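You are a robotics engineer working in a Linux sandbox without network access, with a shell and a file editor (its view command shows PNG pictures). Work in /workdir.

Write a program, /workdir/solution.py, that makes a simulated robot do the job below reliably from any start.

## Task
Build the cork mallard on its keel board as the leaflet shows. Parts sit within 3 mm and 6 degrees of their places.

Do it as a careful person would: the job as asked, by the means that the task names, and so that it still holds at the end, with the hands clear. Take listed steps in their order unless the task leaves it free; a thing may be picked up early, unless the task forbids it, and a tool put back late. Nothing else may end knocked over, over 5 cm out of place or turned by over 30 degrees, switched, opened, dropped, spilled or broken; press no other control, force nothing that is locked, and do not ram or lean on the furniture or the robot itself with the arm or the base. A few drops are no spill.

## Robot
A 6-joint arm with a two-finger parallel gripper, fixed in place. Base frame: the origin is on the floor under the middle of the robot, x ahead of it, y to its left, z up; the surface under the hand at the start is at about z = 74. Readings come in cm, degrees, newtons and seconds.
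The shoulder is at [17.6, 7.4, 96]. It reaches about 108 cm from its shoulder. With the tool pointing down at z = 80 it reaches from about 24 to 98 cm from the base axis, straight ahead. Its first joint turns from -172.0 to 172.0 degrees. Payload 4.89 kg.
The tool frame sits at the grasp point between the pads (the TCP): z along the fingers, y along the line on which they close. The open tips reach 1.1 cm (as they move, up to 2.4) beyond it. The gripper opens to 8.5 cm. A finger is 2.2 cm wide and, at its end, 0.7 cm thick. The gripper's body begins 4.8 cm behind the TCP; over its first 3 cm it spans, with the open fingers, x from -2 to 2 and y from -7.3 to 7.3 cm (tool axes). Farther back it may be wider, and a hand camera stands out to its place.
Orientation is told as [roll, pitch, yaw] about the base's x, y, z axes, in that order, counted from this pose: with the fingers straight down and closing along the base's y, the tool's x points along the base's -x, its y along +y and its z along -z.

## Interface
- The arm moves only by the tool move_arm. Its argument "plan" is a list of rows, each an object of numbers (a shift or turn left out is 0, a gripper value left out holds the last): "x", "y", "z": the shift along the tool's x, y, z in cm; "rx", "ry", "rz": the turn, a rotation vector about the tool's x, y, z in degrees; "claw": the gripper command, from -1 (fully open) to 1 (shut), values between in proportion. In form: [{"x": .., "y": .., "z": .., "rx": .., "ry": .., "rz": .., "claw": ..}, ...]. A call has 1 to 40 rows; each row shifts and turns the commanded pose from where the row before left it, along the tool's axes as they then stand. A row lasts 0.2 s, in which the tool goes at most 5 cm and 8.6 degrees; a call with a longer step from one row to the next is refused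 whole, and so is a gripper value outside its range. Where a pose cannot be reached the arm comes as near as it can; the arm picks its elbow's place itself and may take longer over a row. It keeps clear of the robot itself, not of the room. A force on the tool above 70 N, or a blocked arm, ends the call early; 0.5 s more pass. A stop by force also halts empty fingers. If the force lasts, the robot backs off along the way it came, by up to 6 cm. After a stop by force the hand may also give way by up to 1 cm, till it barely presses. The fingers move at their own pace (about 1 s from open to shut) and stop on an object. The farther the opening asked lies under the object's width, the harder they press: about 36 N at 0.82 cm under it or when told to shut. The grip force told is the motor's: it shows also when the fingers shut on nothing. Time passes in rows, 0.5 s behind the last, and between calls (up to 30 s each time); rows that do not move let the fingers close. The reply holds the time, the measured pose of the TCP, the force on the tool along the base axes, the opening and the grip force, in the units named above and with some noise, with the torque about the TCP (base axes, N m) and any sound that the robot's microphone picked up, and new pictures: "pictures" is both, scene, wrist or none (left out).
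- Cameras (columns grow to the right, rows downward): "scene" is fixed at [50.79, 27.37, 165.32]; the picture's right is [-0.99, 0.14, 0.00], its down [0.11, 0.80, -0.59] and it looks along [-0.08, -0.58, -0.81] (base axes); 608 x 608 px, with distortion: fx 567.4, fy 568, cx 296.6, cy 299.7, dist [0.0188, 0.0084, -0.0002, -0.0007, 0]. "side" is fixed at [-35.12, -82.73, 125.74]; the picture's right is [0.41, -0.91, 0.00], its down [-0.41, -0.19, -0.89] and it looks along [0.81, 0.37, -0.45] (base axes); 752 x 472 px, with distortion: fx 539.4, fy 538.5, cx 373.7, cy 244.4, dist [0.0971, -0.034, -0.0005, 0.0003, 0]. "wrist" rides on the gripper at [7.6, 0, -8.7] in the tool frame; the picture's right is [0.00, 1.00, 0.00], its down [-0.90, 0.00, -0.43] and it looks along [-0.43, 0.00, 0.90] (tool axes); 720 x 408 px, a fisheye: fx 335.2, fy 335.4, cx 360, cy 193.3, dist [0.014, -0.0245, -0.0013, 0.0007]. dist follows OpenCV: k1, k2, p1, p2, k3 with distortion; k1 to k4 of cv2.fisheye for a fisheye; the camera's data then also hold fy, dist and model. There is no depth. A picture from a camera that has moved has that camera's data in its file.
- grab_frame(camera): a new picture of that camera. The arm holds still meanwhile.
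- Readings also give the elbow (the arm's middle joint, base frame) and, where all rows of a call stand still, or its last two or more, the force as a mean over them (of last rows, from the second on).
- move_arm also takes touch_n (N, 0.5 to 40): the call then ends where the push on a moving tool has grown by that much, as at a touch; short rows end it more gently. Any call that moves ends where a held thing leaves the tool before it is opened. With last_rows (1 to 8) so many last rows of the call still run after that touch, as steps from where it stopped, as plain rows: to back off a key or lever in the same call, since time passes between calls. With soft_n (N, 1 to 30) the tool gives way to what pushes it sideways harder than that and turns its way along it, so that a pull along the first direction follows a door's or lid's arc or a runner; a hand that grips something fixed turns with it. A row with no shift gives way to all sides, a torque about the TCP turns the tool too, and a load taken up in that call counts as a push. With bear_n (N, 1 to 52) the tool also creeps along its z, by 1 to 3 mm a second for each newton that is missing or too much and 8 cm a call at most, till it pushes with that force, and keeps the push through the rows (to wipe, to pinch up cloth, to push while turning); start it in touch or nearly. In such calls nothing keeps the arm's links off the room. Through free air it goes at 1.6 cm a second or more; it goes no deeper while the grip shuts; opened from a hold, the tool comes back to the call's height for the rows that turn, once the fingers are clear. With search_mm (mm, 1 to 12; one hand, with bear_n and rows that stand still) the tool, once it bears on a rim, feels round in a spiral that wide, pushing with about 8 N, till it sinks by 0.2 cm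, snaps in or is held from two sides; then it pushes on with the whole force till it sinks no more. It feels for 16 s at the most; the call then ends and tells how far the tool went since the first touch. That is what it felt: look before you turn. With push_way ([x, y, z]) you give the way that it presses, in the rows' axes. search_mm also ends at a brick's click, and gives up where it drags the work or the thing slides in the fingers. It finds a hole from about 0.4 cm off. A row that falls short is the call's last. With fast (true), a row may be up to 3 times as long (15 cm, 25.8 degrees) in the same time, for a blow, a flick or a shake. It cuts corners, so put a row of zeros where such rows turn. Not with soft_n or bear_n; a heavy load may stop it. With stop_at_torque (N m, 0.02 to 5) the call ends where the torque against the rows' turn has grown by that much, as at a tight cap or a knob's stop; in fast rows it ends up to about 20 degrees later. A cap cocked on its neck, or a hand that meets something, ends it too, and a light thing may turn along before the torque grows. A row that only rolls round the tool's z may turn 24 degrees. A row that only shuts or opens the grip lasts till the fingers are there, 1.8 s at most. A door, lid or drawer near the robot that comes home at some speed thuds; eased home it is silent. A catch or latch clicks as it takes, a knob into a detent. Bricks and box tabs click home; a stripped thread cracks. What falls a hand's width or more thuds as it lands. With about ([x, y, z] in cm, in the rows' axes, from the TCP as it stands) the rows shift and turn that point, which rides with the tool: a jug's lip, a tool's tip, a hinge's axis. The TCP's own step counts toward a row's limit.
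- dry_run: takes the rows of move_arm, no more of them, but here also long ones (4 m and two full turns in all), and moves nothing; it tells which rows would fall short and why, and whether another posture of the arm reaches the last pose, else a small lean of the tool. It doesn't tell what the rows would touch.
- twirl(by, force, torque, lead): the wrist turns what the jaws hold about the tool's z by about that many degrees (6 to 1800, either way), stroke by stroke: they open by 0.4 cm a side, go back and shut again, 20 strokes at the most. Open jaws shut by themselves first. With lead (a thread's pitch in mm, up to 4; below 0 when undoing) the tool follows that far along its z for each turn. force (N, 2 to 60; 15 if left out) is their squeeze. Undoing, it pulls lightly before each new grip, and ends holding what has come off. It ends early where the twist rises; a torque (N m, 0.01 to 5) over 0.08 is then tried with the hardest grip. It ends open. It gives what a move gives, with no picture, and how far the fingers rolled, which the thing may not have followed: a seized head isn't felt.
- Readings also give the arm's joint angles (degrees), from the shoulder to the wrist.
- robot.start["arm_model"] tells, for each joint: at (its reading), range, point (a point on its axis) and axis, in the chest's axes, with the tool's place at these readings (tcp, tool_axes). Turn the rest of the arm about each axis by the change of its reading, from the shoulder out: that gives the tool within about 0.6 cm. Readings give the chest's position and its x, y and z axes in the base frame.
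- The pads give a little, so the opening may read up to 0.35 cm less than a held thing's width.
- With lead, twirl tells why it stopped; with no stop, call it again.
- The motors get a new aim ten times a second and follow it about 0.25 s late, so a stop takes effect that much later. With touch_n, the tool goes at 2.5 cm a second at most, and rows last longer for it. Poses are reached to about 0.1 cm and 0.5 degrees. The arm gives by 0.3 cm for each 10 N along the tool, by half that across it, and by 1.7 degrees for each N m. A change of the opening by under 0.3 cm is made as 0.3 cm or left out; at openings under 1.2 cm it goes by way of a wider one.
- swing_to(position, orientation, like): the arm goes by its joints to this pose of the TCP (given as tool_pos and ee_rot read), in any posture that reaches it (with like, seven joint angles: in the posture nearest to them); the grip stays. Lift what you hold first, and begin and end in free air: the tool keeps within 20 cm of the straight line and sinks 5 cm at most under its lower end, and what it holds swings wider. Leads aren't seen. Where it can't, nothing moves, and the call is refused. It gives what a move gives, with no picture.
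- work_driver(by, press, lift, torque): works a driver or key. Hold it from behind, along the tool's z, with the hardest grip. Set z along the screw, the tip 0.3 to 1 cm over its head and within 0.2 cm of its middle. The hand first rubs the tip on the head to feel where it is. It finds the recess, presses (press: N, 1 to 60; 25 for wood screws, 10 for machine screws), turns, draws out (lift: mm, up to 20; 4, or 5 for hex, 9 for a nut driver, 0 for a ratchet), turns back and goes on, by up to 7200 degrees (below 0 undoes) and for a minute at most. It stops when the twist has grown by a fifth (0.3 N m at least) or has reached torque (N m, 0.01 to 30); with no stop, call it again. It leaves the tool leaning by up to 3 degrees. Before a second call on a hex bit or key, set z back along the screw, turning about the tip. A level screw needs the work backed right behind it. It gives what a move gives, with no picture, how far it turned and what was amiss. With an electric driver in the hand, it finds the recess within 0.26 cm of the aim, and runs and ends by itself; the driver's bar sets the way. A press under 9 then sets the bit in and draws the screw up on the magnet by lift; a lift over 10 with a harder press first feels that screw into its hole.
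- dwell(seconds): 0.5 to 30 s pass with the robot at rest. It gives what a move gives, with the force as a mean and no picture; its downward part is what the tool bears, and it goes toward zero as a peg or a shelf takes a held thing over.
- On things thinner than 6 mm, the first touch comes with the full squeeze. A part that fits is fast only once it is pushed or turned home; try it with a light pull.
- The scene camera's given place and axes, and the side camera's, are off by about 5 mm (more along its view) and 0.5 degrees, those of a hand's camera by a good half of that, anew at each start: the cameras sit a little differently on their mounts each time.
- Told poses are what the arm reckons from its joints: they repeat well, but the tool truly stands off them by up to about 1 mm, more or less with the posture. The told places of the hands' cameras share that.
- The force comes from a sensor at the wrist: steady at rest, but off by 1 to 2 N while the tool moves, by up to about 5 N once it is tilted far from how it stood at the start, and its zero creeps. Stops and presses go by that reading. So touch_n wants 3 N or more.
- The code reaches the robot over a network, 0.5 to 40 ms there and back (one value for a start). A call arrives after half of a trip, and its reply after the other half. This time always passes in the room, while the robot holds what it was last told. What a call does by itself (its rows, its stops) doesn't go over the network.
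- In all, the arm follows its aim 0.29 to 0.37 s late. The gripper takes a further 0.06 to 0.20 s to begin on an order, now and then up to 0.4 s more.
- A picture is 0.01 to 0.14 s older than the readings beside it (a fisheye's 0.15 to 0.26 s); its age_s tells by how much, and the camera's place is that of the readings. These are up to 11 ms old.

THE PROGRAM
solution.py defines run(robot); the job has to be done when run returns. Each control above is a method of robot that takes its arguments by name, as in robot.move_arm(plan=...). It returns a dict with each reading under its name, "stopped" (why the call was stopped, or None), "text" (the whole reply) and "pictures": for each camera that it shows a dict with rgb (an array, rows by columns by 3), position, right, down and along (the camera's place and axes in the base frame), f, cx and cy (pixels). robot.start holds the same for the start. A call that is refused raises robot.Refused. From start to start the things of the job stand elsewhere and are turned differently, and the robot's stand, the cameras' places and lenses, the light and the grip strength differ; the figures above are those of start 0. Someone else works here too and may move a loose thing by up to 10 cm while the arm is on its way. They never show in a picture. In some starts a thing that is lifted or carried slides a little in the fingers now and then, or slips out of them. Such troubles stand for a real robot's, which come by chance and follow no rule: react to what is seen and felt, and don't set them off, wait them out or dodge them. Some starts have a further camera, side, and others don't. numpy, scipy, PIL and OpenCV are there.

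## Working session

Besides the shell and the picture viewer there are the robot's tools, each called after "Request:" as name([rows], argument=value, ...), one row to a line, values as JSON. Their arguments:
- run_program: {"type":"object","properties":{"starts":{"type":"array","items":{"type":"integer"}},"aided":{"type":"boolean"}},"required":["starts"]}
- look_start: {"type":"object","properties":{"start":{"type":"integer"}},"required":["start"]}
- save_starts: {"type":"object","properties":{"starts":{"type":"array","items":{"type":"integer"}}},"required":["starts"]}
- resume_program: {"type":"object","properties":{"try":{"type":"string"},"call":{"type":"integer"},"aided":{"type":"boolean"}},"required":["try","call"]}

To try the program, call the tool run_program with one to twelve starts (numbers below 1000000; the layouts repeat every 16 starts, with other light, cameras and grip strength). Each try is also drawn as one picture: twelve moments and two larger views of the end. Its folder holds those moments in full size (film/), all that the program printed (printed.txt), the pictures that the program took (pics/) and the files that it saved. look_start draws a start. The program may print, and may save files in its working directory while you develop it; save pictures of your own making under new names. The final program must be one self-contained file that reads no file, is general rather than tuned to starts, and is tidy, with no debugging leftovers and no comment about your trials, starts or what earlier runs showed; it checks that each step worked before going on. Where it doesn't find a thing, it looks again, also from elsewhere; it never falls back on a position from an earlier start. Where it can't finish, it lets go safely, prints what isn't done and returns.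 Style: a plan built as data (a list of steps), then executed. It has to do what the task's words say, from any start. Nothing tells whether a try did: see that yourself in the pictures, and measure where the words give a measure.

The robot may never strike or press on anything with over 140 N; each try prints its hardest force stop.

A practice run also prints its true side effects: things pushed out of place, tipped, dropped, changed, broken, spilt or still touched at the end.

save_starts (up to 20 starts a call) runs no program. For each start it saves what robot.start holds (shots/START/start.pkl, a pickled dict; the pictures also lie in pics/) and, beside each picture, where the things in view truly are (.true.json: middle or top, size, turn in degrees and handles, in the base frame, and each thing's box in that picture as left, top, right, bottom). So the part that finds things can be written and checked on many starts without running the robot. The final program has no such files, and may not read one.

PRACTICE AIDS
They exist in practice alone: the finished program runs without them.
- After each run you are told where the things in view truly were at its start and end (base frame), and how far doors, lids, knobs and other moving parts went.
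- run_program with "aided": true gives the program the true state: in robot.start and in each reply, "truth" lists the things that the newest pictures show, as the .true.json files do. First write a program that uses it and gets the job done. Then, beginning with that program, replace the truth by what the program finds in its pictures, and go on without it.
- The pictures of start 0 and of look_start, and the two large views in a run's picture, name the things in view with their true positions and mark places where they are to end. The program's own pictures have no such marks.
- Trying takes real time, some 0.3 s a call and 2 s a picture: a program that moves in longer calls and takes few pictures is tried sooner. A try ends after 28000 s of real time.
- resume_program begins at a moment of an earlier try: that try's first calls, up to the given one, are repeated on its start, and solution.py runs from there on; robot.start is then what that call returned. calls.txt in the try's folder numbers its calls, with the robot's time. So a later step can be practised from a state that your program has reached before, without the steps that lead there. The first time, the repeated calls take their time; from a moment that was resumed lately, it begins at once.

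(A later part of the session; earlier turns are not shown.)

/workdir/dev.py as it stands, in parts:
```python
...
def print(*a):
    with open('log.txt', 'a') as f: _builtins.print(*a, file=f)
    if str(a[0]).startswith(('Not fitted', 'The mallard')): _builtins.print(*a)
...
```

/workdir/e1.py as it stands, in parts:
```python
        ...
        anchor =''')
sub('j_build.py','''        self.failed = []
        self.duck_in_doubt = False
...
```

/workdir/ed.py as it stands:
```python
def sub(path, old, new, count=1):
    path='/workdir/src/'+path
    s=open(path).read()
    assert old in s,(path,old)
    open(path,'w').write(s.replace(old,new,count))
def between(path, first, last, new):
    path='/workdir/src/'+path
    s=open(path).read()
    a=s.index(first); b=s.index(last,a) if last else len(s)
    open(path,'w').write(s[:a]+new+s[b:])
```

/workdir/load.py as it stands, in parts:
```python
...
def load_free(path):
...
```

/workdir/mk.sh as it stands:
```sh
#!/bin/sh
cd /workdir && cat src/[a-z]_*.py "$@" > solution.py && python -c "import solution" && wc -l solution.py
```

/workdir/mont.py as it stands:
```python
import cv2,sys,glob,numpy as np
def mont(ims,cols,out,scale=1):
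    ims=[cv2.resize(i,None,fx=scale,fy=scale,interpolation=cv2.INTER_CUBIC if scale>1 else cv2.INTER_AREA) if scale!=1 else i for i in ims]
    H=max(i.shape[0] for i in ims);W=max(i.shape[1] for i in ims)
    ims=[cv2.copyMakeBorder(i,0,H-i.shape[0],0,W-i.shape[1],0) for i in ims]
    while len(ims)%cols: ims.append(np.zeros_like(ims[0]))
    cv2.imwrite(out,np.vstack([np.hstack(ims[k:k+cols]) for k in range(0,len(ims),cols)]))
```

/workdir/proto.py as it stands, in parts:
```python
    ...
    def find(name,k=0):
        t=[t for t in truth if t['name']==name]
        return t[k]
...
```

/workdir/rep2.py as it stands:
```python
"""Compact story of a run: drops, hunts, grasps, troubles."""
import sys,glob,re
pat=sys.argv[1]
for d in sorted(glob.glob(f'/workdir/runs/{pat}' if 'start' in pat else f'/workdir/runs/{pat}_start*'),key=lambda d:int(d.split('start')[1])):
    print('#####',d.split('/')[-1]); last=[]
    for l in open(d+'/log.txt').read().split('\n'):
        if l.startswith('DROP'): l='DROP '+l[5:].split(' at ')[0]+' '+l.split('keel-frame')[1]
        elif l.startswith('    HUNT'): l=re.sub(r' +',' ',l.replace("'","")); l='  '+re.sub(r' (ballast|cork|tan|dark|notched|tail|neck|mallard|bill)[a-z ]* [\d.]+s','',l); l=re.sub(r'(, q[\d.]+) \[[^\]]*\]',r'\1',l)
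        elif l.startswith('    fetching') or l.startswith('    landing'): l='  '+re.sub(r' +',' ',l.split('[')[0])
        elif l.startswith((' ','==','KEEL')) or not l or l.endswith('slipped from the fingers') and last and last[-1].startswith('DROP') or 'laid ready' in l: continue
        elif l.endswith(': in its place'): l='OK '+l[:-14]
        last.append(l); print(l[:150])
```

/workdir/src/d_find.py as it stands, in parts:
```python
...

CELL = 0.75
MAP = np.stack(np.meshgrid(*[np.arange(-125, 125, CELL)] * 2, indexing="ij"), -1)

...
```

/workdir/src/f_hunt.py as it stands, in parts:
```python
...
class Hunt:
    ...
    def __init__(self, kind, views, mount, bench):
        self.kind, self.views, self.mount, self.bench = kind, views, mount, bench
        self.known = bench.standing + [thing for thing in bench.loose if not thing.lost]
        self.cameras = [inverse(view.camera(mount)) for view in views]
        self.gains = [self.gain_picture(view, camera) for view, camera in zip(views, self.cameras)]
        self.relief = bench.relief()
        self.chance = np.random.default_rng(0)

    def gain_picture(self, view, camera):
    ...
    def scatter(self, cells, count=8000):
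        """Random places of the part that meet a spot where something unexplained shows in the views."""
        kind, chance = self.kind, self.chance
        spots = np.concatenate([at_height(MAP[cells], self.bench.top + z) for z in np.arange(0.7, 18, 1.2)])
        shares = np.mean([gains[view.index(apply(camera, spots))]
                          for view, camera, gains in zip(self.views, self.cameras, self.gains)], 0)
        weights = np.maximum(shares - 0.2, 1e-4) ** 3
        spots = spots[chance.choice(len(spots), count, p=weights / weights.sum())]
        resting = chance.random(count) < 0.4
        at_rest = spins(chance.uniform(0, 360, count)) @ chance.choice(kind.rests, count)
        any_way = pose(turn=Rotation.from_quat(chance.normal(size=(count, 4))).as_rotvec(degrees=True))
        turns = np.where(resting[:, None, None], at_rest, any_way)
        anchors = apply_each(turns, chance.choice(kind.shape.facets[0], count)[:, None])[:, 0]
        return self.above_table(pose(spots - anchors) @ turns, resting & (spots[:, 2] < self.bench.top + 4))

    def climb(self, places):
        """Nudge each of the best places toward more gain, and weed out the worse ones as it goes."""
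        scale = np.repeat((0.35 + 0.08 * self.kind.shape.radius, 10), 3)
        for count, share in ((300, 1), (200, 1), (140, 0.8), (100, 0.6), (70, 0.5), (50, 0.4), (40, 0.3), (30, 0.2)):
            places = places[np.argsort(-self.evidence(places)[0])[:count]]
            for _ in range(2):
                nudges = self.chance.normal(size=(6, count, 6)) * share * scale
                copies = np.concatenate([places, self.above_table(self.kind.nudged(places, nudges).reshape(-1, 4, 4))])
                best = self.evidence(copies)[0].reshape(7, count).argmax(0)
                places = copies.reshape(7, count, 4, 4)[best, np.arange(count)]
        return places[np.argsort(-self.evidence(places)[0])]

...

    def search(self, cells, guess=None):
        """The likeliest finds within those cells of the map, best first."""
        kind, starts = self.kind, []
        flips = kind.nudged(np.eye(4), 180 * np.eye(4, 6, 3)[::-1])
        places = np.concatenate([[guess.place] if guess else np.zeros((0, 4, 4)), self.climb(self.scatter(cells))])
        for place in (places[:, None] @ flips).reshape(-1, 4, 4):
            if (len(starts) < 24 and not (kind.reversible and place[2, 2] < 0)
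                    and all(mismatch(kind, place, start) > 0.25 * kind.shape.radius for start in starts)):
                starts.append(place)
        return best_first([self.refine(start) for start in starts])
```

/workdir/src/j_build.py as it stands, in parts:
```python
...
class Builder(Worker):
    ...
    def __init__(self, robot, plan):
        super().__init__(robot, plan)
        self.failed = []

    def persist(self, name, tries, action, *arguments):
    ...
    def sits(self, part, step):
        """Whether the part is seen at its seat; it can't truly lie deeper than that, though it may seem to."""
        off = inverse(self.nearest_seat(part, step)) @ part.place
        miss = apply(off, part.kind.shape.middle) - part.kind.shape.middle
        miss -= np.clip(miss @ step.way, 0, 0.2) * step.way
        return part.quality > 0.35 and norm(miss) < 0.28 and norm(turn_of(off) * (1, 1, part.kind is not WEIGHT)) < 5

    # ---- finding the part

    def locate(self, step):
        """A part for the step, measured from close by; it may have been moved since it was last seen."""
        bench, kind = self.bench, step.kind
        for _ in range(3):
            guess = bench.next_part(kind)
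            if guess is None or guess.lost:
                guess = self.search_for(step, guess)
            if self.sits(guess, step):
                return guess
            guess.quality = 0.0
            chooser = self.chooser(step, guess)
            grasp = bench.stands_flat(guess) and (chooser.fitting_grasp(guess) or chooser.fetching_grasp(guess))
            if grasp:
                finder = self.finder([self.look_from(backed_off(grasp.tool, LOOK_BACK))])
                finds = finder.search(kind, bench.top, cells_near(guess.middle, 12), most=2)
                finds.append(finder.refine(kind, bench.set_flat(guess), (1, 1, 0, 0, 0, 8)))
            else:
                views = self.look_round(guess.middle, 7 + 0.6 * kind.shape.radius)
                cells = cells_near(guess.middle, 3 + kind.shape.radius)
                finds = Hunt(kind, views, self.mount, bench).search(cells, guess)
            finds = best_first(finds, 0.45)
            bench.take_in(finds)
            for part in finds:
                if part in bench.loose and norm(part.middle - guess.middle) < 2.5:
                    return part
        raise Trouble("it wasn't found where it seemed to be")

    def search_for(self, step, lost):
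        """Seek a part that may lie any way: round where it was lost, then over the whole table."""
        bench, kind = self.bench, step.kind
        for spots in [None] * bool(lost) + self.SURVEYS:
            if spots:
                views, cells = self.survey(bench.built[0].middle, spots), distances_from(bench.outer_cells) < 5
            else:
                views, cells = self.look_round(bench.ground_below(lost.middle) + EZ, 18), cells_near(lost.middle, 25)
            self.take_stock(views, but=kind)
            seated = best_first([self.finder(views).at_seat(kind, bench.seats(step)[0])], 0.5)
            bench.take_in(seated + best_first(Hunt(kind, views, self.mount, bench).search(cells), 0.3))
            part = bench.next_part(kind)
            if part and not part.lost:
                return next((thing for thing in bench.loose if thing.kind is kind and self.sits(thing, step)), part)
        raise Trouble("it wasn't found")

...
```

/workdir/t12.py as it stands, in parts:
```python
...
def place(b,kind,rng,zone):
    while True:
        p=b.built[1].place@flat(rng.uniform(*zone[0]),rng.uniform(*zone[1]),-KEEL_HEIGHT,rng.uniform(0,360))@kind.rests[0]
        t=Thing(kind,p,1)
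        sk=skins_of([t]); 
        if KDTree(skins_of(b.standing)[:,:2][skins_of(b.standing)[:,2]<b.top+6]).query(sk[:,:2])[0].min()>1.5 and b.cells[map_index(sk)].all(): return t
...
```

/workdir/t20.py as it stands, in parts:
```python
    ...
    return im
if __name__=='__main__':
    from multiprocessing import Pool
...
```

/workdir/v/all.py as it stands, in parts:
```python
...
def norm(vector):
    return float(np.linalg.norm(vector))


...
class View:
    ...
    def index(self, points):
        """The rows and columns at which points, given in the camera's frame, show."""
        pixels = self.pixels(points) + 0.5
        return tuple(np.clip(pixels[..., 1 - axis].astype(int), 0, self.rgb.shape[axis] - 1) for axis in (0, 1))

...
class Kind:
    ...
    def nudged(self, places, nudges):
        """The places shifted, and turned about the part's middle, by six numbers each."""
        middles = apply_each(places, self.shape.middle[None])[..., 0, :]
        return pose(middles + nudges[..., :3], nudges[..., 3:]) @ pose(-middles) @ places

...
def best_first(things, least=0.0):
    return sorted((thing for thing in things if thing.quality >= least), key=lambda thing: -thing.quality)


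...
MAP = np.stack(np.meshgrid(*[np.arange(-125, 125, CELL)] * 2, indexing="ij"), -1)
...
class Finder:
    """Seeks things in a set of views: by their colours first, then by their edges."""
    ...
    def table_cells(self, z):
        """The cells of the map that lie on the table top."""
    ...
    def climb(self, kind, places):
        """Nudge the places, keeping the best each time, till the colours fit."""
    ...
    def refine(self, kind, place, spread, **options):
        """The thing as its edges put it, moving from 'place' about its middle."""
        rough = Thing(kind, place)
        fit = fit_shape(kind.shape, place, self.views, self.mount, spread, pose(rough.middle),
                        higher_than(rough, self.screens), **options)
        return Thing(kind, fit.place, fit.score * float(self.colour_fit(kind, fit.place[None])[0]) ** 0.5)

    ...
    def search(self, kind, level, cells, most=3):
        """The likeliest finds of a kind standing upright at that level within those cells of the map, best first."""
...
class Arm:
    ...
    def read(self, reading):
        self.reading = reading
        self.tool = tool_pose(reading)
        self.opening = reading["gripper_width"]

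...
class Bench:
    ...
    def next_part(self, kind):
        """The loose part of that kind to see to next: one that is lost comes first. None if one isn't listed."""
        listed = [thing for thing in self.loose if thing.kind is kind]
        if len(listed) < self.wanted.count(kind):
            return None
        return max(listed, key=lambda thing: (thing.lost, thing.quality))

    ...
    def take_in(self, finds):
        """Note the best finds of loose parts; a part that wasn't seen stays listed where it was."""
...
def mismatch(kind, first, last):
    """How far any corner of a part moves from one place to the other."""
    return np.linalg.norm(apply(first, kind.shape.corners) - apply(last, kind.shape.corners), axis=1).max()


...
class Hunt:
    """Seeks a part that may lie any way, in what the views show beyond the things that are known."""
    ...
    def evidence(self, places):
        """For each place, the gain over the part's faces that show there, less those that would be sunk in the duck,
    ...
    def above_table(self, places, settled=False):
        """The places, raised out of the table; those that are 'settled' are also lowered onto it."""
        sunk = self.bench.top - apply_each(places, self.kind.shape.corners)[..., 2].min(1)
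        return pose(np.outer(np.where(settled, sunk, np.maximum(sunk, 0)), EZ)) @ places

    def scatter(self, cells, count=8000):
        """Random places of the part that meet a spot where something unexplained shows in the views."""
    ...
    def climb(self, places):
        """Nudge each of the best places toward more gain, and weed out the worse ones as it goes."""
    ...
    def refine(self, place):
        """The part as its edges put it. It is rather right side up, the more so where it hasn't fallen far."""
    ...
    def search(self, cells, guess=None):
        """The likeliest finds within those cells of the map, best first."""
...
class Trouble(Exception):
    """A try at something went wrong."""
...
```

```bash
cd /workdir && python rep2.py 030 | cut -c1-150; python unused.py; grep -c "" runs/027_start90/log.txt; python rep2.py 027_start90 | sed -n '/cork back row/,$p' | head -30 | cut -c1-140
```

```text
##### 030_start93
   HUNT1 low-0.2 [q0.90 [ 68.95 -25.38 75.61] yaw150 tilt178, q0.79 yaw150 tilt3] o3
   HUNT2 low-0.1 [q0.90 [ 69.02 -25.45 75.67] yaw150 tilt178, q0.73 yaw150 tilt2] o6
CHECKED lost 1 moved [0. 0. 0.] [ 0.  0. -0.]
   HUNT3 low-0.3 [q0.76 [ 59.76 -28.58 75.24] yaw170 tilt3, q0.63 yaw169 tilt163] o13
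   fetching_grasp 0.6s cost2.59 lean3 
   fetching_grasp 1.0s cost0.50 lean0 
   landing 0.4s cost0.62 lean0 
OK tail board
   HUNT4 low-0.1 [q0.90 [ 69.02 -25.44 75.66] yaw150 tilt178, q0.53 yaw150 tilt6] o29
   fetching_grasp 0.2s None 
   fetching_grasp 1.0s cost14.05 lean52 
   fetching_grasp 1.0s cost14.07 lean52 
   HUNT5 low-0.0 [q0.92 [ 68.66 -25.95 76.05] yaw149 tilt141, q0.58 yaw-26 tilt141] o34
   HUNT6 low-0.0 [q0.91 [ 68.63 -25.94 76.05] yaw149 tilt141, q0.49 yaw-28 tilt135] o37
   fetching_grasp 1.3s cost13.91 lean51 
   landing 0.5s cost7.02 lean49 
   HUNT7 low-0.1 [q0.94 [ 73.09 -25.65 75.67] yaw144 tilt0, q0.85 yaw144 tilt180] o44
OK cork back
OK neck collar
OK mallard head
OK bill
The mallard is built.
long [2243, 2244, 2245, 2263, 2273, 2274, 2278, 2288, 2304, 2307, 2308, 2333, 2353, 2357]
1072
DROP cork back row 15/21  [-7.75 -2.36 13.06]
   HUNT17 low-1.6 [q0.27 [ 57.58 -37.61 77.21] yaw-134 tilt38, q0.24 yaw-126 tilt142] o151
   HUNT18 low0.1 [q0.50 [ 60.25 -37.04 76.09] yaw-135 tilt168, q0.46 yaw39 tilt158] o156
   HUNT19 low0.6 [q0.39 [ 60.3 -38.02 78.45] yaw-131 tilt13, q0.34 yaw-136 tilt129] o159
   HUNT20 low-0.9 [q0.39 [ 60.75 -37.44 77.07] yaw-136 tilt131, q0.38 yaw41 tilt124] o164
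   HUNT21 low-0.3 [q0.30 [ 60.62 -37.52 77.34] yaw-136 tilt131, q0.29 yaw-134 tilt131] o167
   HUNT22 low-0.7 [q0.40 [ 59.29 -35.82 77.04] yaw-141 tilt126, q0.37 yaw-134 tilt133] o172
   HUNT23 low-0.3 [q0.34 [ 59.59 -36.44 76.72] yaw-141 tilt137, q0.25 yaw-136 tilt39] o175
cork back: it wasn't found where it seemed to be
   HUNT24 low-1.0 [q0.40 [ 59.66 -35.96 76.19] yaw-140 tilt136, q0.33 yaw-131 tilt167] o180
   HUNT25 low-0.5 [q0.34 [ 59.88 -36.26 76.35] yaw-141 tilt139, q0.30 yaw-137 tilt134] o183
   HUNT26 low-0.8 [q0.35 [ 59.37 -35.68 77.35] yaw-138 tilt132, q0.34 yaw-138 tilt48] o188
   HUNT27 low0.0 [q0.32 [ 60.13 -37.27 76.03] yaw-135 tilt167, q0.29 yaw-136 tilt142] o191
   HUNT28 low-1.0 [q0.39 [ 60.21 -38.32 76.85] yaw-132 tilt134, q0.34 yaw-129 tilt153] o196
   HUNT29 low0.5 [q0.43 [ 60.16 -37.16 76.59] yaw-133 tilt166, q0.40 yaw-137 tilt134] o199
cork back: it wasn't found where it seemed to be
   HUNT30 low1.2 [q0.33 [ 60.4 -37.5 77.68] yaw-135 tilt134, q0.33 yaw-134 tilt46] o204
   HUNT31 low0.7 [q0.32 [ 60.84 -38.05 76.8 ] yaw-131 tilt167, q0.31 yaw40 tilt154] o207
   HUNT32 low1.0 [q0.38 [ 60.06 -37.93 78.05] yaw-135 tilt133, q0.33 yaw-132 tilt154] o212
   HUNT33 low-0.5 [q0.31 [ 58.92 -37.14 75.79] yaw-133 tilt150, q0.27 yaw-134 tilt132] o215
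   HUNT34 low-1.1 [q0.42 [ 59.35 -35.7 76.84] yaw-141 tilt126, q0.37 yaw-135 tilt133] o220
   HUNT35 low-0.5 [q0.34 [ 59.63 -36.3 76.64] yaw-141 tilt136, q0.30 yaw-134 tilt169] o223
cork back: it wasn't found where it seemed to be
   HUNT36 low1.9 [q0.44 [ 59.91 -38.06 78.85] yaw-134 tilt130, q0.34 yaw-133 tilt146] o228
   HUNT37 low2.1 [q0.33 [ 59.83 -38.06 78.96] yaw-134 tilt130, q0.28 yaw-135 tilt167] o231
   HUNT38 low-0.7 [q0.38 [ 60.31 -37.91 76.07] yaw-135 tilt136, q0.34 yaw-137 tilt141] o236
   HUNT39 low1.1 [q0.36 [ 60.91 -36.28 79.47] yaw-144 tilt36, q0.32 yaw-134 tilt46] o239
   HUNT40 low0.1 [q0.35 [ 59.96 -38.13 77.47] yaw-134 tilt134, q0.34 yaw-133 tilt151] o244
   HUNT41 low-1.4 [q0.40 [ 59.03 -37.13 78.32] yaw-133 tilt59, q0.35 yaw-141 tilt114] o247
cork back: it wasn't found where it seemed to be
```

```bash
cd /workdir && cat > t22.py <<'EOF'
from load import *
kind,V,mount,b,cells=load_free('runs/027_start90/free19.pkl')
true=Hunt(kind,V,mount,b).search(cells)[0]; print(true.quality,true.middle,true.tilt)
def one(n):
    kind,V,mount,b,cells=load_free(f'runs/027_start90/free{n}.pkl')
    H=Hunt(kind,V,mount,b); t=H.refine(true.place); g=H.evidence(t.place[None])
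    out=f'{n} true q{t.quality:.2f} g{g[0][0]:.0f}/{g[1][0]:.0f} |'
    for k in range(3):
        P=H.climb(H.scatter(cells)); ev=H.evidence(P)[0]
        r=H.search(cells)[0]
        out+=f' best g{ev[0]:.0f} near{min(mismatch(kind,p,true.place) for p in P):.1f} q{r.quality:.2f};'
    return out
from multiprocessing import Pool
for l in Pool(2).map(one,[17,18,20,21,22,23,24,25]): print(l)
EOF
time python t22.py
```

```text
0.855587660941103 [ 59.14 -34.91  79.08] 72.60217088193765
17 true q0.84 g35/51 | best g38 near1.2 q0.36; best g39 near1.9 q0.29; best g39 near3.3 q0.30;
18 true q0.76 g39/79 | best g42 near1.6 q0.77; best g43 near2.1 q0.71; best g44 near2.1 q0.76;
20 true q0.83 g41/65 | best g46 near2.5 q0.40; best g43 near1.0 q0.34; best g44 near1.6 q0.41;
21 true q0.87 g49/92 | best g48 near0.9 q0.87; best g50 near1.4 q0.33; best g48 near1.4 q0.36;
22 true q0.82 g40/63 | best g41 near2.0 q0.40; best g43 near0.9 q0.39; best g44 near2.1 q0.82;
23 true q0.85 g40/67 | best g43 near1.9 q0.38; best g42 near0.8 q0.86; best g42 near1.5 q0.86;
24 true q0.85 g42/69 | best g44 near1.9 q0.32; best g44 near1.3 q0.38; best g45 near1.7 q0.36;
25 true q0.86 g39/66 | best g41 near1.1 q0.28; best g41 near1.7 q0.85; best g43 near1.2 q0.29;
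real	1m22.300s
user	2m17.355s
sys	0m3.369s
```

```bash
cd /workdir && cat > e3.py <<'EOF'
from ed import *
s=open('src/f_hunt.py').read()
i=s.index('    def search(self, cells, guess=None):')
s=s[:i]+'''    def search(self, cells, guess=None):
        """The likeliest finds within those cells of the map, best first; it tries more places while none is good."""
        kind, starts, finds = self.kind, [], []
        flips = kind.nudged(np.eye(4), 180 * np.eye(4, 6, 3)[::-1])
        places = np.concatenate([[guess.place] if guess else np.zeros((0, 4, 4)), self.climb(self.scatter(cells))])
        for place in (places[:, None] @ flips).reshape(-1, 4, 4):
            if (not (kind.reversible and place[2, 2] < 0)
                    and all(mismatch(kind, place, start) > 0.2 * kind.shape.radius for start in starts)):
                starts.append(place)
                finds = best_first([*finds, self.refine(place)])
                if len(finds) >= 24 and finds[0].quality > 0.65:
                    break
        return finds
'''
open('src/f_hunt.py','w').write(s)
EOF
python e3.py; time python t22.py
```

```text
0.855587660941103 [ 59.14 -34.91  79.08] 72.60217088193765
17 true q0.84 g35/51 | best g38 near1.2 q0.62; best g39 near1.9 q0.35; best g39 near3.3 q0.31;
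18 true q0.76 g39/79 | best g42 near1.6 q0.77; best g43 near2.1 q0.76; best g44 near2.1 q0.76;
20 true q0.83 g41/65 | best g46 near2.5 q0.40; best g43 near1.0 q0.39; best g44 near1.6 q0.40;
21 true q0.87 g49/92 | best g48 near0.9 q0.47; best g50 near1.4 q0.87; best g48 near1.4 q0.87;
22 true q0.82 g40/63 | best g41 near2.0 q0.70; best g43 near0.9 q0.82; best g44 near2.1 q0.82;
23 true q0.85 g40/67 | best g43 near1.9 q0.38; best g42 near0.8 q0.86; best g42 near1.5 q0.86;
24 true q0.85 g42/69 | best g44 near1.9 q0.85; best g44 near1.3 q0.38; best g45 near1.7 q0.39;
25 true q0.86 g39/66 | best g41 near1.1 q0.29; best g41 near1.7 q0.85; best g43 near1.2 q0.32;
real	1m53.257s
user	3m6.813s
sys	0m3.279s
```

```bash
cd /workdir && python mkshim.py 027_start90 17 doubt && ./mk.sh dev.py shim.py
```

```text
['364 848.5 s move_arm']
2374 solution.py
```

Request:
resume_program(try="027_start90", call=364)

```text
start 90: the program ran to its end; ended at 4358 s after 1082 calls; force stops 0; side effects: cork mid was dropped, not set down; cork low was dropped, not set down; cork lead0 was dropped, not set down; picture: runs/031_start90/film.png
truly, at the start (base frame, cm): ballast weight middle [44.4, -46.4, 74.7], turned -77.0 degrees; ballast weight middle [46.8, -27.9, 74.7], turned 156.0 degrees; tan cork ring middle [28.4, -57.3, 74.9], turned -136.0 degrees; dark cork ring middle [89.7, -31.8, 74.9], turned -132.0 degrees; notched cork ring middle [42.5, -70.1, 74.9], turned -126.0 degrees; tail board middle [42.3, -40.1, 75.5], turned -136.0 degrees; cork back middle [74.5, -17.8, 75.8], turned -128.0 degrees; neck collar middle [51.2, -34.6, 74.4], turned -126.0 degrees; mallard head middle [60.7, -60.1, 76.9], turned 176.0 degrees; bill middle [60.9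, -29.3, 74.9], turned 146.0 degrees
truly, at the end (base frame, cm): ballast weight middle [58.5, -46.0, 78.9], turned -110.0 degrees; ballast weight middle [62.0, -42.6, 78.9], turned -144.0 degrees; tan cork ring middle [60.0, -44.6, 79.1], turned -135.0 degrees; dark cork ring middle [60.1, -44.6, 80.8], turned -135.0 degrees; notched cork ring middle [60.1, -44.6, 82.6], turned -135.0 degrees; tail board middle [68.1, -36.7, 83.9], turned -136.0 degrees; cork back middle [59.1, -34.8, 79.1], turned -145.0 degrees; neck collar middle [50.8, -34.5, 74.4], turned -115.0 degrees; mallard head middle [60.7, -60.1, 76.9], turned 176.0 degrees; bill middle [60.7, -27.9, 74.9], turned 148.0 degrees
Not fitted: cork back, neck collar, mallard head, bill
```

```bash
cd /workdir && python rep2.py 031 | cut -c1-140 | head -30; python rep2.py 031 | grep -v "^  " | sort | uniq -c
```

```text
##### 031_start90
   HUNT1 low-0.3 [q0.21 [ 37.98 -29.76 78.83] yaw-129 tilt40, q0.21 yaw-127 tilt48] o3
   HUNT2 low-0.7 [q0.38 [ 33.36 -108.29 76.92] yaw149 tilt128, q0.38 yaw-29 tilt105] o8
   HUNT3 low-0.9 [q0.23 [ 32.58 -109.76 76.86] yaw-35 tilt149, q0.21 yaw-46 tilt155] o11
   HUNT4 low-0.7 [q0.21 [ 31.75 -108.12 76.79] yaw-39 tilt151, q0.21 yaw154 tilt144] o16
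   HUNT5 low-0.4 [q0.38 [ 32.77 -107.88 76.71] yaw145 tilt130, q0.38 yaw151 tilt132] o21
   HUNT6 low-1.4 [q0.23 [ 33. -109.93 76.4 ] yaw-48 tilt165, q0.23 yaw-52 tilt159] o24
   HUNT7 low-0.7 [q0.20 [ 31.98 -108.41 76.17] yaw135 tilt142, q0.19 yaw134 tilt145] o29
   HUNT8 low-0.4 [q0.39 [ 32.59 -107.43 76.92] yaw146 tilt129, q0.37 yaw-35 tilt125] o34
   HUNT9 low-2.3 [q0.25 [ 32.15 -109.21 76.37] yaw-50 tilt159, q0.24 yaw-45 tilt156] o37
cork back: it wasn't found where it seemed to be
   HUNT10 low-1.8 [q0.17 [ 31.77 -108.29 76.44] yaw-48 tilt158, q0.17 yaw149 tilt145] o42
   HUNT11 low-0.4 [q0.39 [ 32.51 -107.4 76.83] yaw146 tilt132, q0.37 yaw143 tilt129] o47
   HUNT12 low-2.3 [q0.25 [ 32.19 -109.19 76.29] yaw-48 tilt159, q0.21 yaw-41 tilt160] o50
   HUNT13 low-0.8 [q0.18 [ 32.23 -110.55 76.83] yaw-36 tilt159, q0.18 yaw131 tilt146] o55
   HUNT14 low-0.5 [q0.39 [ 32.54 -107.39 76.88] yaw146 tilt130, q0.36 yaw149 tilt132] o60
   HUNT15 low-2.0 [q0.26 [ 32.15 -109.21 76.59] yaw-50 tilt159, q0.21 yaw-49 tilt161] o63
   HUNT16 low0.3 [q0.18 [ 31.65 -108.16 76.84] yaw135 tilt144, q0.17 yaw142 tilt159] o68
   HUNT17 low-1.7 [q0.38 [ 32.51 -105.85 78.06] yaw159 tilt52, q0.37 yaw153 tilt129] o73
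   HUNT18 low-1.3 [q0.20 [ 31.53 -108.12 75.96] yaw134 tilt142, q0.17 yaw-32 tilt137] o76
cork back: it wasn't found where it seemed to be
   HUNT19 low-1.8 [q0.20 [ 30.13 -106.14 75.99] yaw-42 tilt137, q0.19 yaw140 tilt141] o81
   HUNT20 low-0.8 [q0.38 [ 33.45 -108.52 76.63] yaw151 tilt132, q0.37 yaw-32 tilt128] o86
   HUNT21 low-2.0 [q0.24 [ 33.64 -108.29 77.04] yaw-32 tilt42, q0.24 yaw-43 tilt153] o89
   HUNT22 low-0.2 [q0.24 [ 32.43 -107.82 76.58] yaw-40 tilt135, q0.23 yaw143 tilt143] o94
   HUNT23 low-0.7 [q0.38 [ 33.62 -107.16 77.95] yaw154 tilt127, q0.38 yaw145 tilt131] o99
   HUNT24 low-1.5 [q0.22 [ 32.04 -108.68 76.49] yaw-48 tilt164, q0.21 yaw135 tilt149] o102
   HUNT25 low-1.1 [q0.19 [ 33.29 -109.59 76.22] yaw137 tilt141, q0.19 yaw136 tilt140] o107
   HUNT26 low-1.5 [q0.39 [ 31.55 -106.84 77.4 ] yaw159 tilt44, q0.38 yaw156 tilt126] o112
   HUNT27 low-1.5 [q0.24 [ 31.86 -109.16 76.28] yaw-43 tilt158, q0.23 yaw-52 tilt165] o115
      1 ##### 031_start90
      1 Not fitted: cork back, neck collar, mallard head, bill
     20 cork back: it wasn't found where it seemed to be
```

View /workdir/runs/031_start90/film.png

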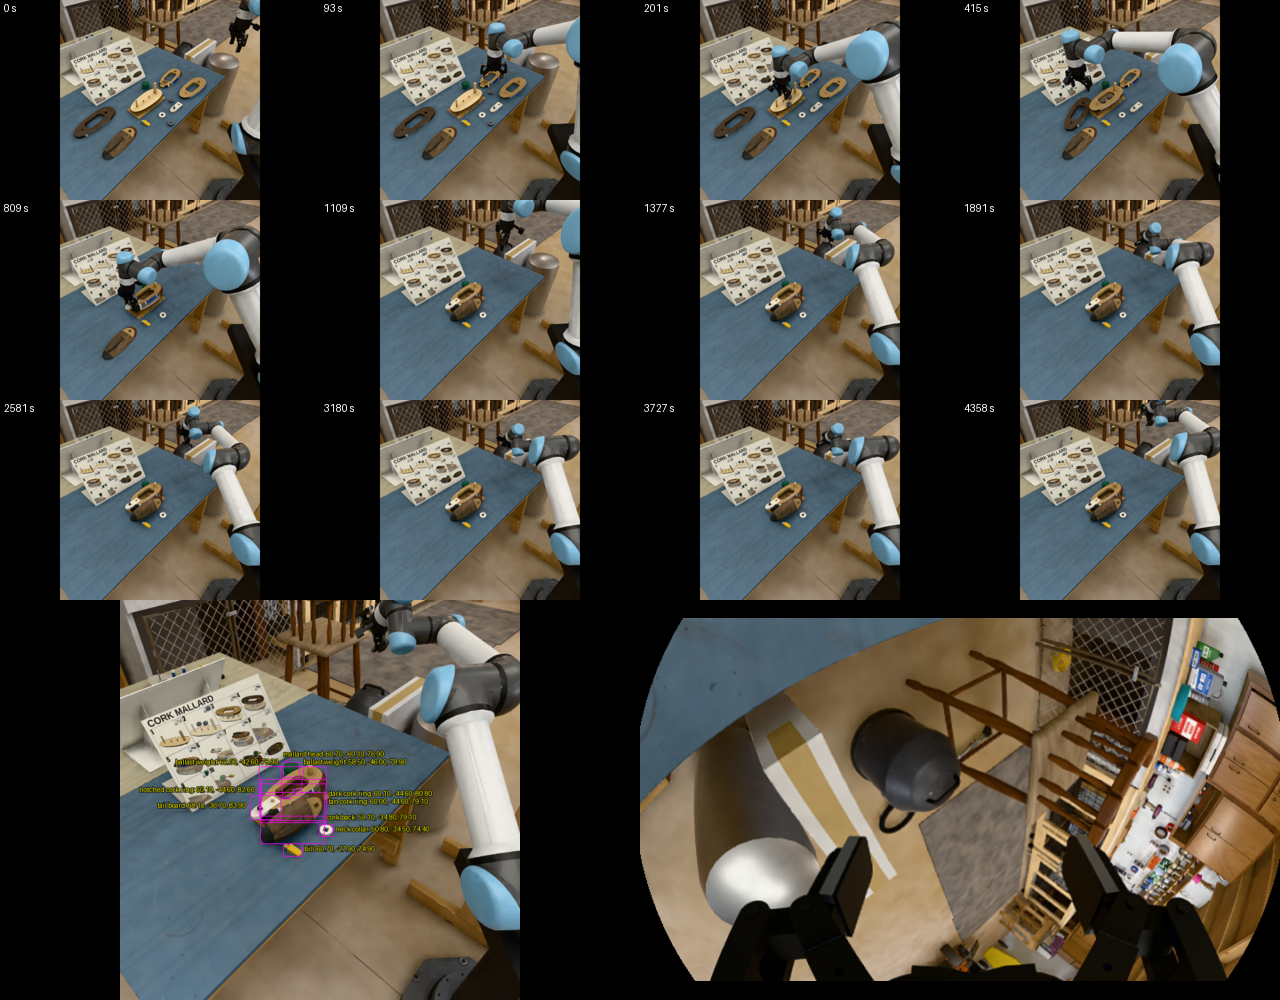

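```bash
cd /workdir && grep -n "chance" src/*.py | cut -c1-140; cat > e4.py <<'EOF'
from ed import *
import re
sub('d_find.py','''        self.chance = np.random.default_rng(0)
''','')
sub('d_find.py','self.chance.normal','CHANCE.normal')
sub('d_find.py','''CELL = 0.75
''','''CHANCE = np.random.default_rng(0)
CELL = 0.75
''')
sub('f_hunt.py','''        self.chance = np.random.default_rng(0)
''','')
sub('f_hunt.py','kind, chance = self.kind, self.chance','kind = self.kind')
s=open('src/f_hunt.py').read()
s=s.replace('self.chance.','CHANCE.').replace('chance.','CHANCE.')
open('src/f_hunt.py','w').write(s)
sub('j_build.py','''        self.failed = []
''','''        self.failed = []  # poses of the hand that came to nothing
        self.false_leads = []  # spots where a part seemed to be and wasn't
''')
sub('j_build.py','''            guess = bench.next_part(kind)
            if guess is None or guess.lost:
                guess = self.search_for(step, guess)
''','''            listed = bench.next_part(kind)
            guess = listed if listed and not listed.lost else self.search_for(step, listed)
''')
sub('j_build.py','''                    return part
        raise Trouble("it wasn't found where''','''                    return part
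            self.false_leads.append(guess.middle)
            guess.place = (listed or guess).place
        raise Trouble("it wasn't found where''')
sub('j_build.py','''        bench, kind = self.bench, step.kind
        for spots in [None]''','''        def promising(find):
            tried = any(norm(find.middle - lead) < kind.shape.radius for lead in self.false_leads)
            return find.quality > (0.5 if tried else 0.3)

        bench, kind = self.bench, step.kind
        for spots in [None]''')
sub('j_build.py','''            bench.take_in(seated + best_first(Hunt(kind, views, self.mount, bench).search(cells), 0.3))
''','''            bench.take_in([*seated, *filter(promising, Hunt(kind, views, self.mount, bench).search(cells))])
''')
EOF
python e4.py; sed -n '/def locate/,/# ---- taking/p' src/j_build.py; python mkshim.py 027_start90 17 doubt && ./mk.sh dev.py shim.py
```

```text
src/a_vision.py:123:        chance = np.random.default_rng(0)
src/a_vision.py:125:        chosen = self.triangles[chance.choice(len(areas), count, p=areas / areas.sum())]
src/a_vision.py:126:        return np.concatenate([self.points, np.sum(chosen * chance.dirichlet((1, 1, 1), count)[..., None], 1)])
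src/d_find.py:56:        self.chance = np.random.default_rng(0)
src/d_find.py:109:            nudges = self.chance.normal(size=(len(copies), 6)) * scale * share
src/f_hunt.py:14:        self.chance = np.random.default_rng(0)
src/f_hunt.py:54:        kind, chance = self.kind, self.chance
src/f_hunt.py:59:        spots = spots[chance.choice(len(spots), count, p=weights / weights.sum())]
src/f_hunt.py:60:        resting = chance.random(count) < 0.4
src/f_hunt.py:61:        at_rest = spins(chance.uniform(0, 360, count)) @ chance.choice(kind.rests, count)
src/f_hunt.py:62:        any_way = pose(turn=Rotation.from_quat(chance.normal(size=(count, 4))).as_rotvec(degrees=True))
src/f_hunt.py:64:        anchors = apply_each(turns, chance.choice(kind.shape.facets[0], count)[:, None])[:, 0]
src/f_hunt.py:73:                nudges = self.chance.normal(size=(6, count, 6)) * share * scale
    def locate(self, step):
        """A part for the step, measured from close by; it may have been moved since it was last seen."""
        bench, kind = self.bench, step.kind
        for _ in range(3):
            listed = bench.next_part(kind)
            guess = listed if listed and not listed.lost else self.search_for(step, listed)
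            if self.sits(guess, step):
                return guess
            guess.quality = 0.0
            chooser = self.chooser(step, guess)
            grasp = bench.stands_flat(guess) and (chooser.fitting_grasp(guess) or chooser.fetching_grasp(guess))
            if grasp:
                finder = self.finder([self.look_from(backed_off(grasp.tool, LOOK_BACK))])
                finds = finder.search(kind, bench.top, cells_near(guess.middle, 12), most=2)
                finds.append(finder.refine(kind, bench.set_flat(guess), (1, 1, 0, 0, 0, 8)))
            else:
                views = self.look_round(guess.middle, 7 + 0.6 * kind.shape.radius)
                cells = cells_near(guess.middle, 3 + kind.shape.radius)
                finds = Hunt(kind, views, self.mount, bench).search(cells, guess)
            finds = best_first(finds, 0.45)
            bench.take_in(finds)
            for part in finds:
                if part in bench.loose and norm(part.middle - guess.middle) < 2.5:
                    return part
            self.false_leads.append(guess.middle)
            guess.place = (listed or guess).place
        raise Trouble("it wasn't found where it seemed to be")

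    def search_for(self, step, lost):
        """Seek a part that may lie any way: round where it was lost, then over the whole table."""
        def promising(find):
            tried = any(norm(find.middle - lead) < kind.shape.radius for lead in self.false_leads)
            return find.quality > (0.5 if tried else 0.3)

        bench, kind = self.bench, step.kind
        for spots in [None] * bool(lost) + self.SURVEYS:
            if spots:
                views, cells = self.survey(bench.built[0].middle, spots), distances_from(bench.outer_cells) < 5
            else:
                views, cells = self.look_round(bench.ground_below(lost.middle) + EZ, 18), cells_near(lost.middle, 25)
            self.take_stock(views, but=kind)
            seated = best_first([self.finder(views).at_seat(kind, bench.seats(step)[0])], 0.5)
            bench.take_in([*seated, *filter(promising, Hunt(kind, views, self.mount, bench).search(cells))])
            part = bench.next_part(kind)
            if part and not part.lost:
                return next((thing for thing in bench.loose if thing.kind is kind and self.sits(thing, step)), part)
        raise Trouble("it wasn't found")

    # ---- taking and leaving
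['364 848.5 s move_arm']
2379 solution.py
```

Request:
resume_program(try="027_start90", call=364)

```text
start 90: the program ran to its end; ended at 2481 s after 432 calls; force stops 0; side effects: cork mid was dropped, not set down; cork low was dropped, not set down; cork lead0 was dropped, not set down; picture: runs/032_start90/film.png
truly, at the start (base frame, cm): ballast weight middle [44.4, -46.4, 74.7], turned -77.0 degrees; ballast weight middle [46.8, -27.9, 74.7], turned 156.0 degrees; tan cork ring middle [28.4, -57.3, 74.9], turned -136.0 degrees; dark cork ring middle [89.7, -31.8, 74.9], turned -132.0 degrees; notched cork ring middle [42.5, -70.1, 74.9], turned -126.0 degrees; tail board middle [42.3, -40.1, 75.5], turned -136.0 degrees; cork back middle [74.5, -17.8, 75.8], turned -128.0 degrees; neck collar middle [51.2, -34.6, 74.4], turned -126.0 degrees; mallard head middle [60.7, -60.1, 76.9], turned 176.0 degrees; bill middle [60.9, -29.3, 74.9], turned 146.0 degrees
truly, at the end (base frame, cm): ballast weight middle [58.5, -46.0, 78.9], turned -110.0 degrees; ballast weight middle [62.0, -42.6, 78.9], turned -144.0 degrees; tan cork ring middle [60.0, -44.6, 79.1], turned -135.0 degrees; dark cork ring middle [60.1, -44.6, 80.8], turned -135.0 degrees; notched cork ring middle [60.1, -44.6, 82.6], turned -135.0 degrees; tail board middle [68.1, -36.7, 83.9], turned -136.0 degrees; cork back middle [59.1, -34.8, 79.1], turned -145.0 degrees; neck collar middle [50.8, -34.5, 74.4], turned -115.0 degrees; mallard head middle [60.7, -60.1, 76.9], turned 176.0 degrees; bill middle [60.7, -27.9, 74.9], turned 148.0 degrees; keel board middle [60.1, -44.5, 80.9], turned -135.0 degrees
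Not fitted: cork back, neck collar, mallard head, bill
```

```bash
cd /workdir; python rep2.py 032 | cut -c1-140 | head -40; python rep2.py 032 | grep -v "^  " | sort | uniq -c
```

```text
##### 032_start90
   HUNT1 low0.2 [q0.31 [ 58.97 -36. 79.65] yaw-141 tilt56, q0.24 yaw57 tilt121] o3
   HUNT2 low-1.3 [q0.39 [ 59.49 -35.3 78.68] yaw39 tilt78, q0.30 yaw-140 tilt115] o6
   HUNT3 low0.4 [q0.31 [ 58.87 -35.89 79.86] yaw-139 tilt53, q0.29 yaw-141 tilt111] o11
   HUNT4 low-0.9 [q0.39 [ 28.07 -104.04 76.47] yaw-32 tilt126, q0.38 yaw146 tilt133] o16
   HUNT5 low-0.3 [q0.19 [ 28.3 -104.03 77.1 ] yaw-36 tilt121, q0.18 yaw-46 tilt16] o19
   HUNT6 low0.4 [q0.25 [ 42.51 -22.3 76.54] yaw52 tilt4, q0.21 yaw61 tilt116] o24
   HUNT7 low-0.4 [q0.38 [ 32.62 -107.34 77.06] yaw145 tilt128, q0.38 yaw155 tilt129] o29
   HUNT8 low-0.4 [q0.21 [ 36.41 -26.97 76.78] yaw40 tilt139, q0.21 yaw-132 tilt137] o34
cork back: it wasn't found
   HUNT9 low-0.9 [q0.37 [ 58.83 -35.56 77.95] yaw-143 tilt101, q0.28 yaw35 tilt98] o40
   HUNT10 low-0.4 [q0.38 [ 32.99 -108.27 76.39] yaw144 tilt135, q0.38 yaw-29 tilt117] o45
   HUNT11 low-0.5 [q0.25 [ 35.65 -28.86 76.57] yaw47 tilt129, q0.25 yaw-140 tilt132] o50
cork back: it wasn't found
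   HUNT12 low0.3 [q0.30 [ 58.91 -35.82 79.82] yaw-139 tilt53, q0.30 yaw37 tilt111] o56
   HUNT13 low-1.0 [q0.38 [ 33.54 -108.82 76.48] yaw153 tilt132, q0.37 yaw158 tilt54] o61
   HUNT14 low-0.8 [q0.23 [ 31.89 -32.17 75.89] yaw-136 tilt131, q0.23 yaw45 tilt135] o66
cork back: it wasn't found
   HUNT15 low-0.7 [q0.32 [ 59.29 -34.99 77.95] yaw39 tilt107, q0.28 yaw-142 tilt112] o72
   HUNT16 low-1.0 [q0.39 [ 30.64 -104.24 77.9 ] yaw-29 tilt120, q0.38 yaw147 tilt123] o77
   HUNT17 low-1.2 [q0.24 [ 30.75 -33.05 76.15] yaw-138 tilt134, q0.23 yaw-134 tilt139] o82
cork back: it wasn't found
   HUNT18 low-0.6 [q0.24 [ 36.07 -28.41 76.27] yaw53 tilt133, q0.21 yaw-138 tilt6] o88
   HUNT19 low-0.8 [q0.37 [ 30.48 -103.72 78.26] yaw-31 tilt115, q0.37 yaw155 tilt128] o93
   HUNT20 low-0.6 [q0.24 [ 37.28 -26.69 75.66] yaw45 tilt139, q0.21 yaw47 tilt135] o98
cork back: it wasn't found
   HUNT21 low-0.9 [q0.23 [ 37.43 -29.36 78.78] yaw60 tilt113, q0.22 yaw54 tilt136] o104
   HUNT22 low-0.8 [q0.39 [ 33.58 -108.46 76.71] yaw151 tilt130, q0.36 yaw156 tilt115] o109
   HUNT23 low-0.8 [q0.23 [ 35.77 -27.87 75.46] yaw48 tilt138, q0.22 yaw-140 tilt144] o114
cork back: it wasn't found
   HUNT24 low-0.0 [q0.35 [ 58.51 -36.03 79.06] yaw37 tilt98, q0.28 yaw-144 tilt106] o120
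   HUNT25 low-0.4 [q0.39 [ 32.61 -107.44 76.86] yaw146 tilt131, q0.39 yaw157 tilt120] o125
   HUNT26 low-0.6 [q0.25 [ 35.66 -28.83 76.86] yaw50 tilt128, q0.22 yaw51 tilt138] o130
cork back: it wasn't found
   HUNT27 low-0.3 [q0.24 [ 39.45 -24.69 75.81] yaw49 tilt2, q0.23 yaw55 tilt146] o136
   HUNT28 low-0.7 [q0.36 [ 30.94 -104.49 78.24] yaw150 tilt122, q0.35 yaw153 tilt136] o141
   HUNT29 low-0.2 [q0.27 [ 35.21 -29.44 76.72] yaw46 tilt128, q0.24 yaw-135 tilt134] o146
cork back: it wasn't found
   HUNT30 low0.3 [q0.31 [ 58.95 -35.78 79.83] yaw-138 tilt53, q0.25 yaw53 tilt49] o152
   HUNT31 low-2.2 [q0.37 [ 34.37 -108.33 76.48] yaw-32 tilt142, q0.37 yaw-36 tilt130] o157
      1 ##### 032_start90
      1 Not fitted: cork back, neck collar, mallard head, bill
     20 cork back: it wasn't found
```

```bash
cd /workdir && cat > t23.py <<'EOF'
from load import *
TRUE=np.array([59.14,-34.91,79.08])
def search2(self,cells,guess,extra,top,sc,pf):
    kind, starts = self.kind, []
    flips = kind.nudged(np.eye(4), 180 * np.eye(4, 6, 3)[::-1])
    places = self.climb(self.scatter(cells))
    for place in (places[:, None] @ flips).reshape(-1, 4, 4):
        if (len(starts) < 24 and not (kind.reversible and place[2, 2] < 0)
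                and all(mismatch(kind, place, start) > 0.25 * kind.shape.radius for start in starts)):
            starts.append(place)
    finds=best_first([self.refine(start) for start in starts]); n=0
    for n in range(extra):
        if finds[0].quality>0.65: break
        base=finds[CHANCE.integers(top)].place if CHANCE.random()<pf[1] else places[CHANCE.integers(len(places))]
        if CHANCE.random()<pf[0]: base=base@flips[CHANCE.integers(4)]
        start=self.above_table(kind.nudged(base[None],CHANCE.normal(size=(1,6))*np.repeat(sc,3)))[0]
        finds=best_first([*finds,self.refine(start)])
    return finds,n
F=[f'027_start90/free{n}' for n in (17,20,21,24,25)]+[f'032_start90/free{n:02d}' for n in (1,2,9,12,15)]
def one(f):
    kind,V,mount,b,cells=load_free(f'runs/{f}.pkl')
    H=Hunt(kind,V,mount,b); out=f[-14:]
    for args in [(70,4,(0.8,10),(0.6,1)),(70,8,(0.5,15),(0.75,1))]:
        out+=' |'
        for k in range(2):
            r,n=search2(H,cells,None,*args); out+=f' q{r[0].quality:.2f} d{norm(r[0].middle-TRUE):.1f} n{n:2d};'
    return out
from multiprocessing import Pool
for l in Pool(2).imap(one,F): print(l,flush=True)
EOF
time python t23.py
```

```text
start90/free17 | q0.83 d0.1 n65; q0.47 d1.1 n69; | q0.38 d1.4 n69; q0.47 d1.1 n69;
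start90/free20 | q0.83 d0.1 n36; q0.83 d0.1 n37; | q0.50 d2.1 n69; q0.50 d1.4 n69;
start90/free21 | q0.87 d0.1 n69; q0.87 d0.1 n 0; | q0.35 d1.1 n69; q0.87 d0.1 n 0;
start90/free24 | q0.71 d0.4 n 0; q0.85 d0.1 n 0; | q0.40 d2.7 n69; q0.85 d0.1 n 0;
start90/free25 | q0.32 d2.7 n69; q0.86 d0.0 n56; | q0.43 d0.8 n69; q0.33 d0.7 n69;
start90/free01 | q0.65 d16.8 n47; q0.28 d19.3 n69; | q0.23 d21.5 n69; q0.24 d18.1 n69;
start90/free02 | q0.79 d0.0 n40; q0.36 d0.8 n69; | q0.47 d0.8 n69; q0.80 d0.0 n45;
start90/free09 | q0.25 d22.6 n69; q0.31 d18.7 n69; | q0.22 d21.1 n69; q0.26 d22.1 n69;
start90/free12 | q0.69 d20.3 n47; q0.37 d0.9 n69; | q0.36 d0.6 n69; q0.43 d1.1 n69;
start90/free15 | q0.25 d23.0 n69; q0.64 d17.5 n69; | q0.31 d0.9 n69; q0.24 d23.3 n69;
real	2m39.615s
user	5m4.040s
sys	0m3.506s
```

```bash
cd /workdir && cat > t24.py <<'EOF'
from load import *
def one(f):
    kind,V,mount,b,cells=load_free(f)
    own=Finder(V,mount).table_cells(b.top)
    return f,own,b.cells
if __name__=='__main__':
    from multiprocessing import Pool
    runs=sorted(glob.glob('runs/027_*')+glob.glob('runs/022_*')+glob.glob('runs/032_*')+glob.glob('runs/023_start86'))
    ims=[]
    with Pool(2) as P:
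        for r in runs:
            F=sorted(glob.glob(r+'/free*.pkl'))[:34]
            if not F: continue
            R=P.map(one,F)
            im=np.zeros(MAP.shape[:2]+(3,),np.uint8); n=np.sum([o for _,o,_ in R],0)
            im[...,2]=np.where(n>0,110+np.minimum(n,7)*20,0); im[...,1]=R[0][2]*150
            im=cv2.resize(im[130:333,0:230],None,fx=1.2,fy=1.2,interpolation=cv2.INTER_NEAREST)
            cv2.putText(im,f'{r[5:]} {len(F)}',(3,14),0,.45,(0,255,255),1); ims.append(im)
    mont(ims,5,'v/m.png',1)
EOF
time python t24.py
```

```text
real	0m36.030s
user	0m52.347s
sys	0m9.984s
```

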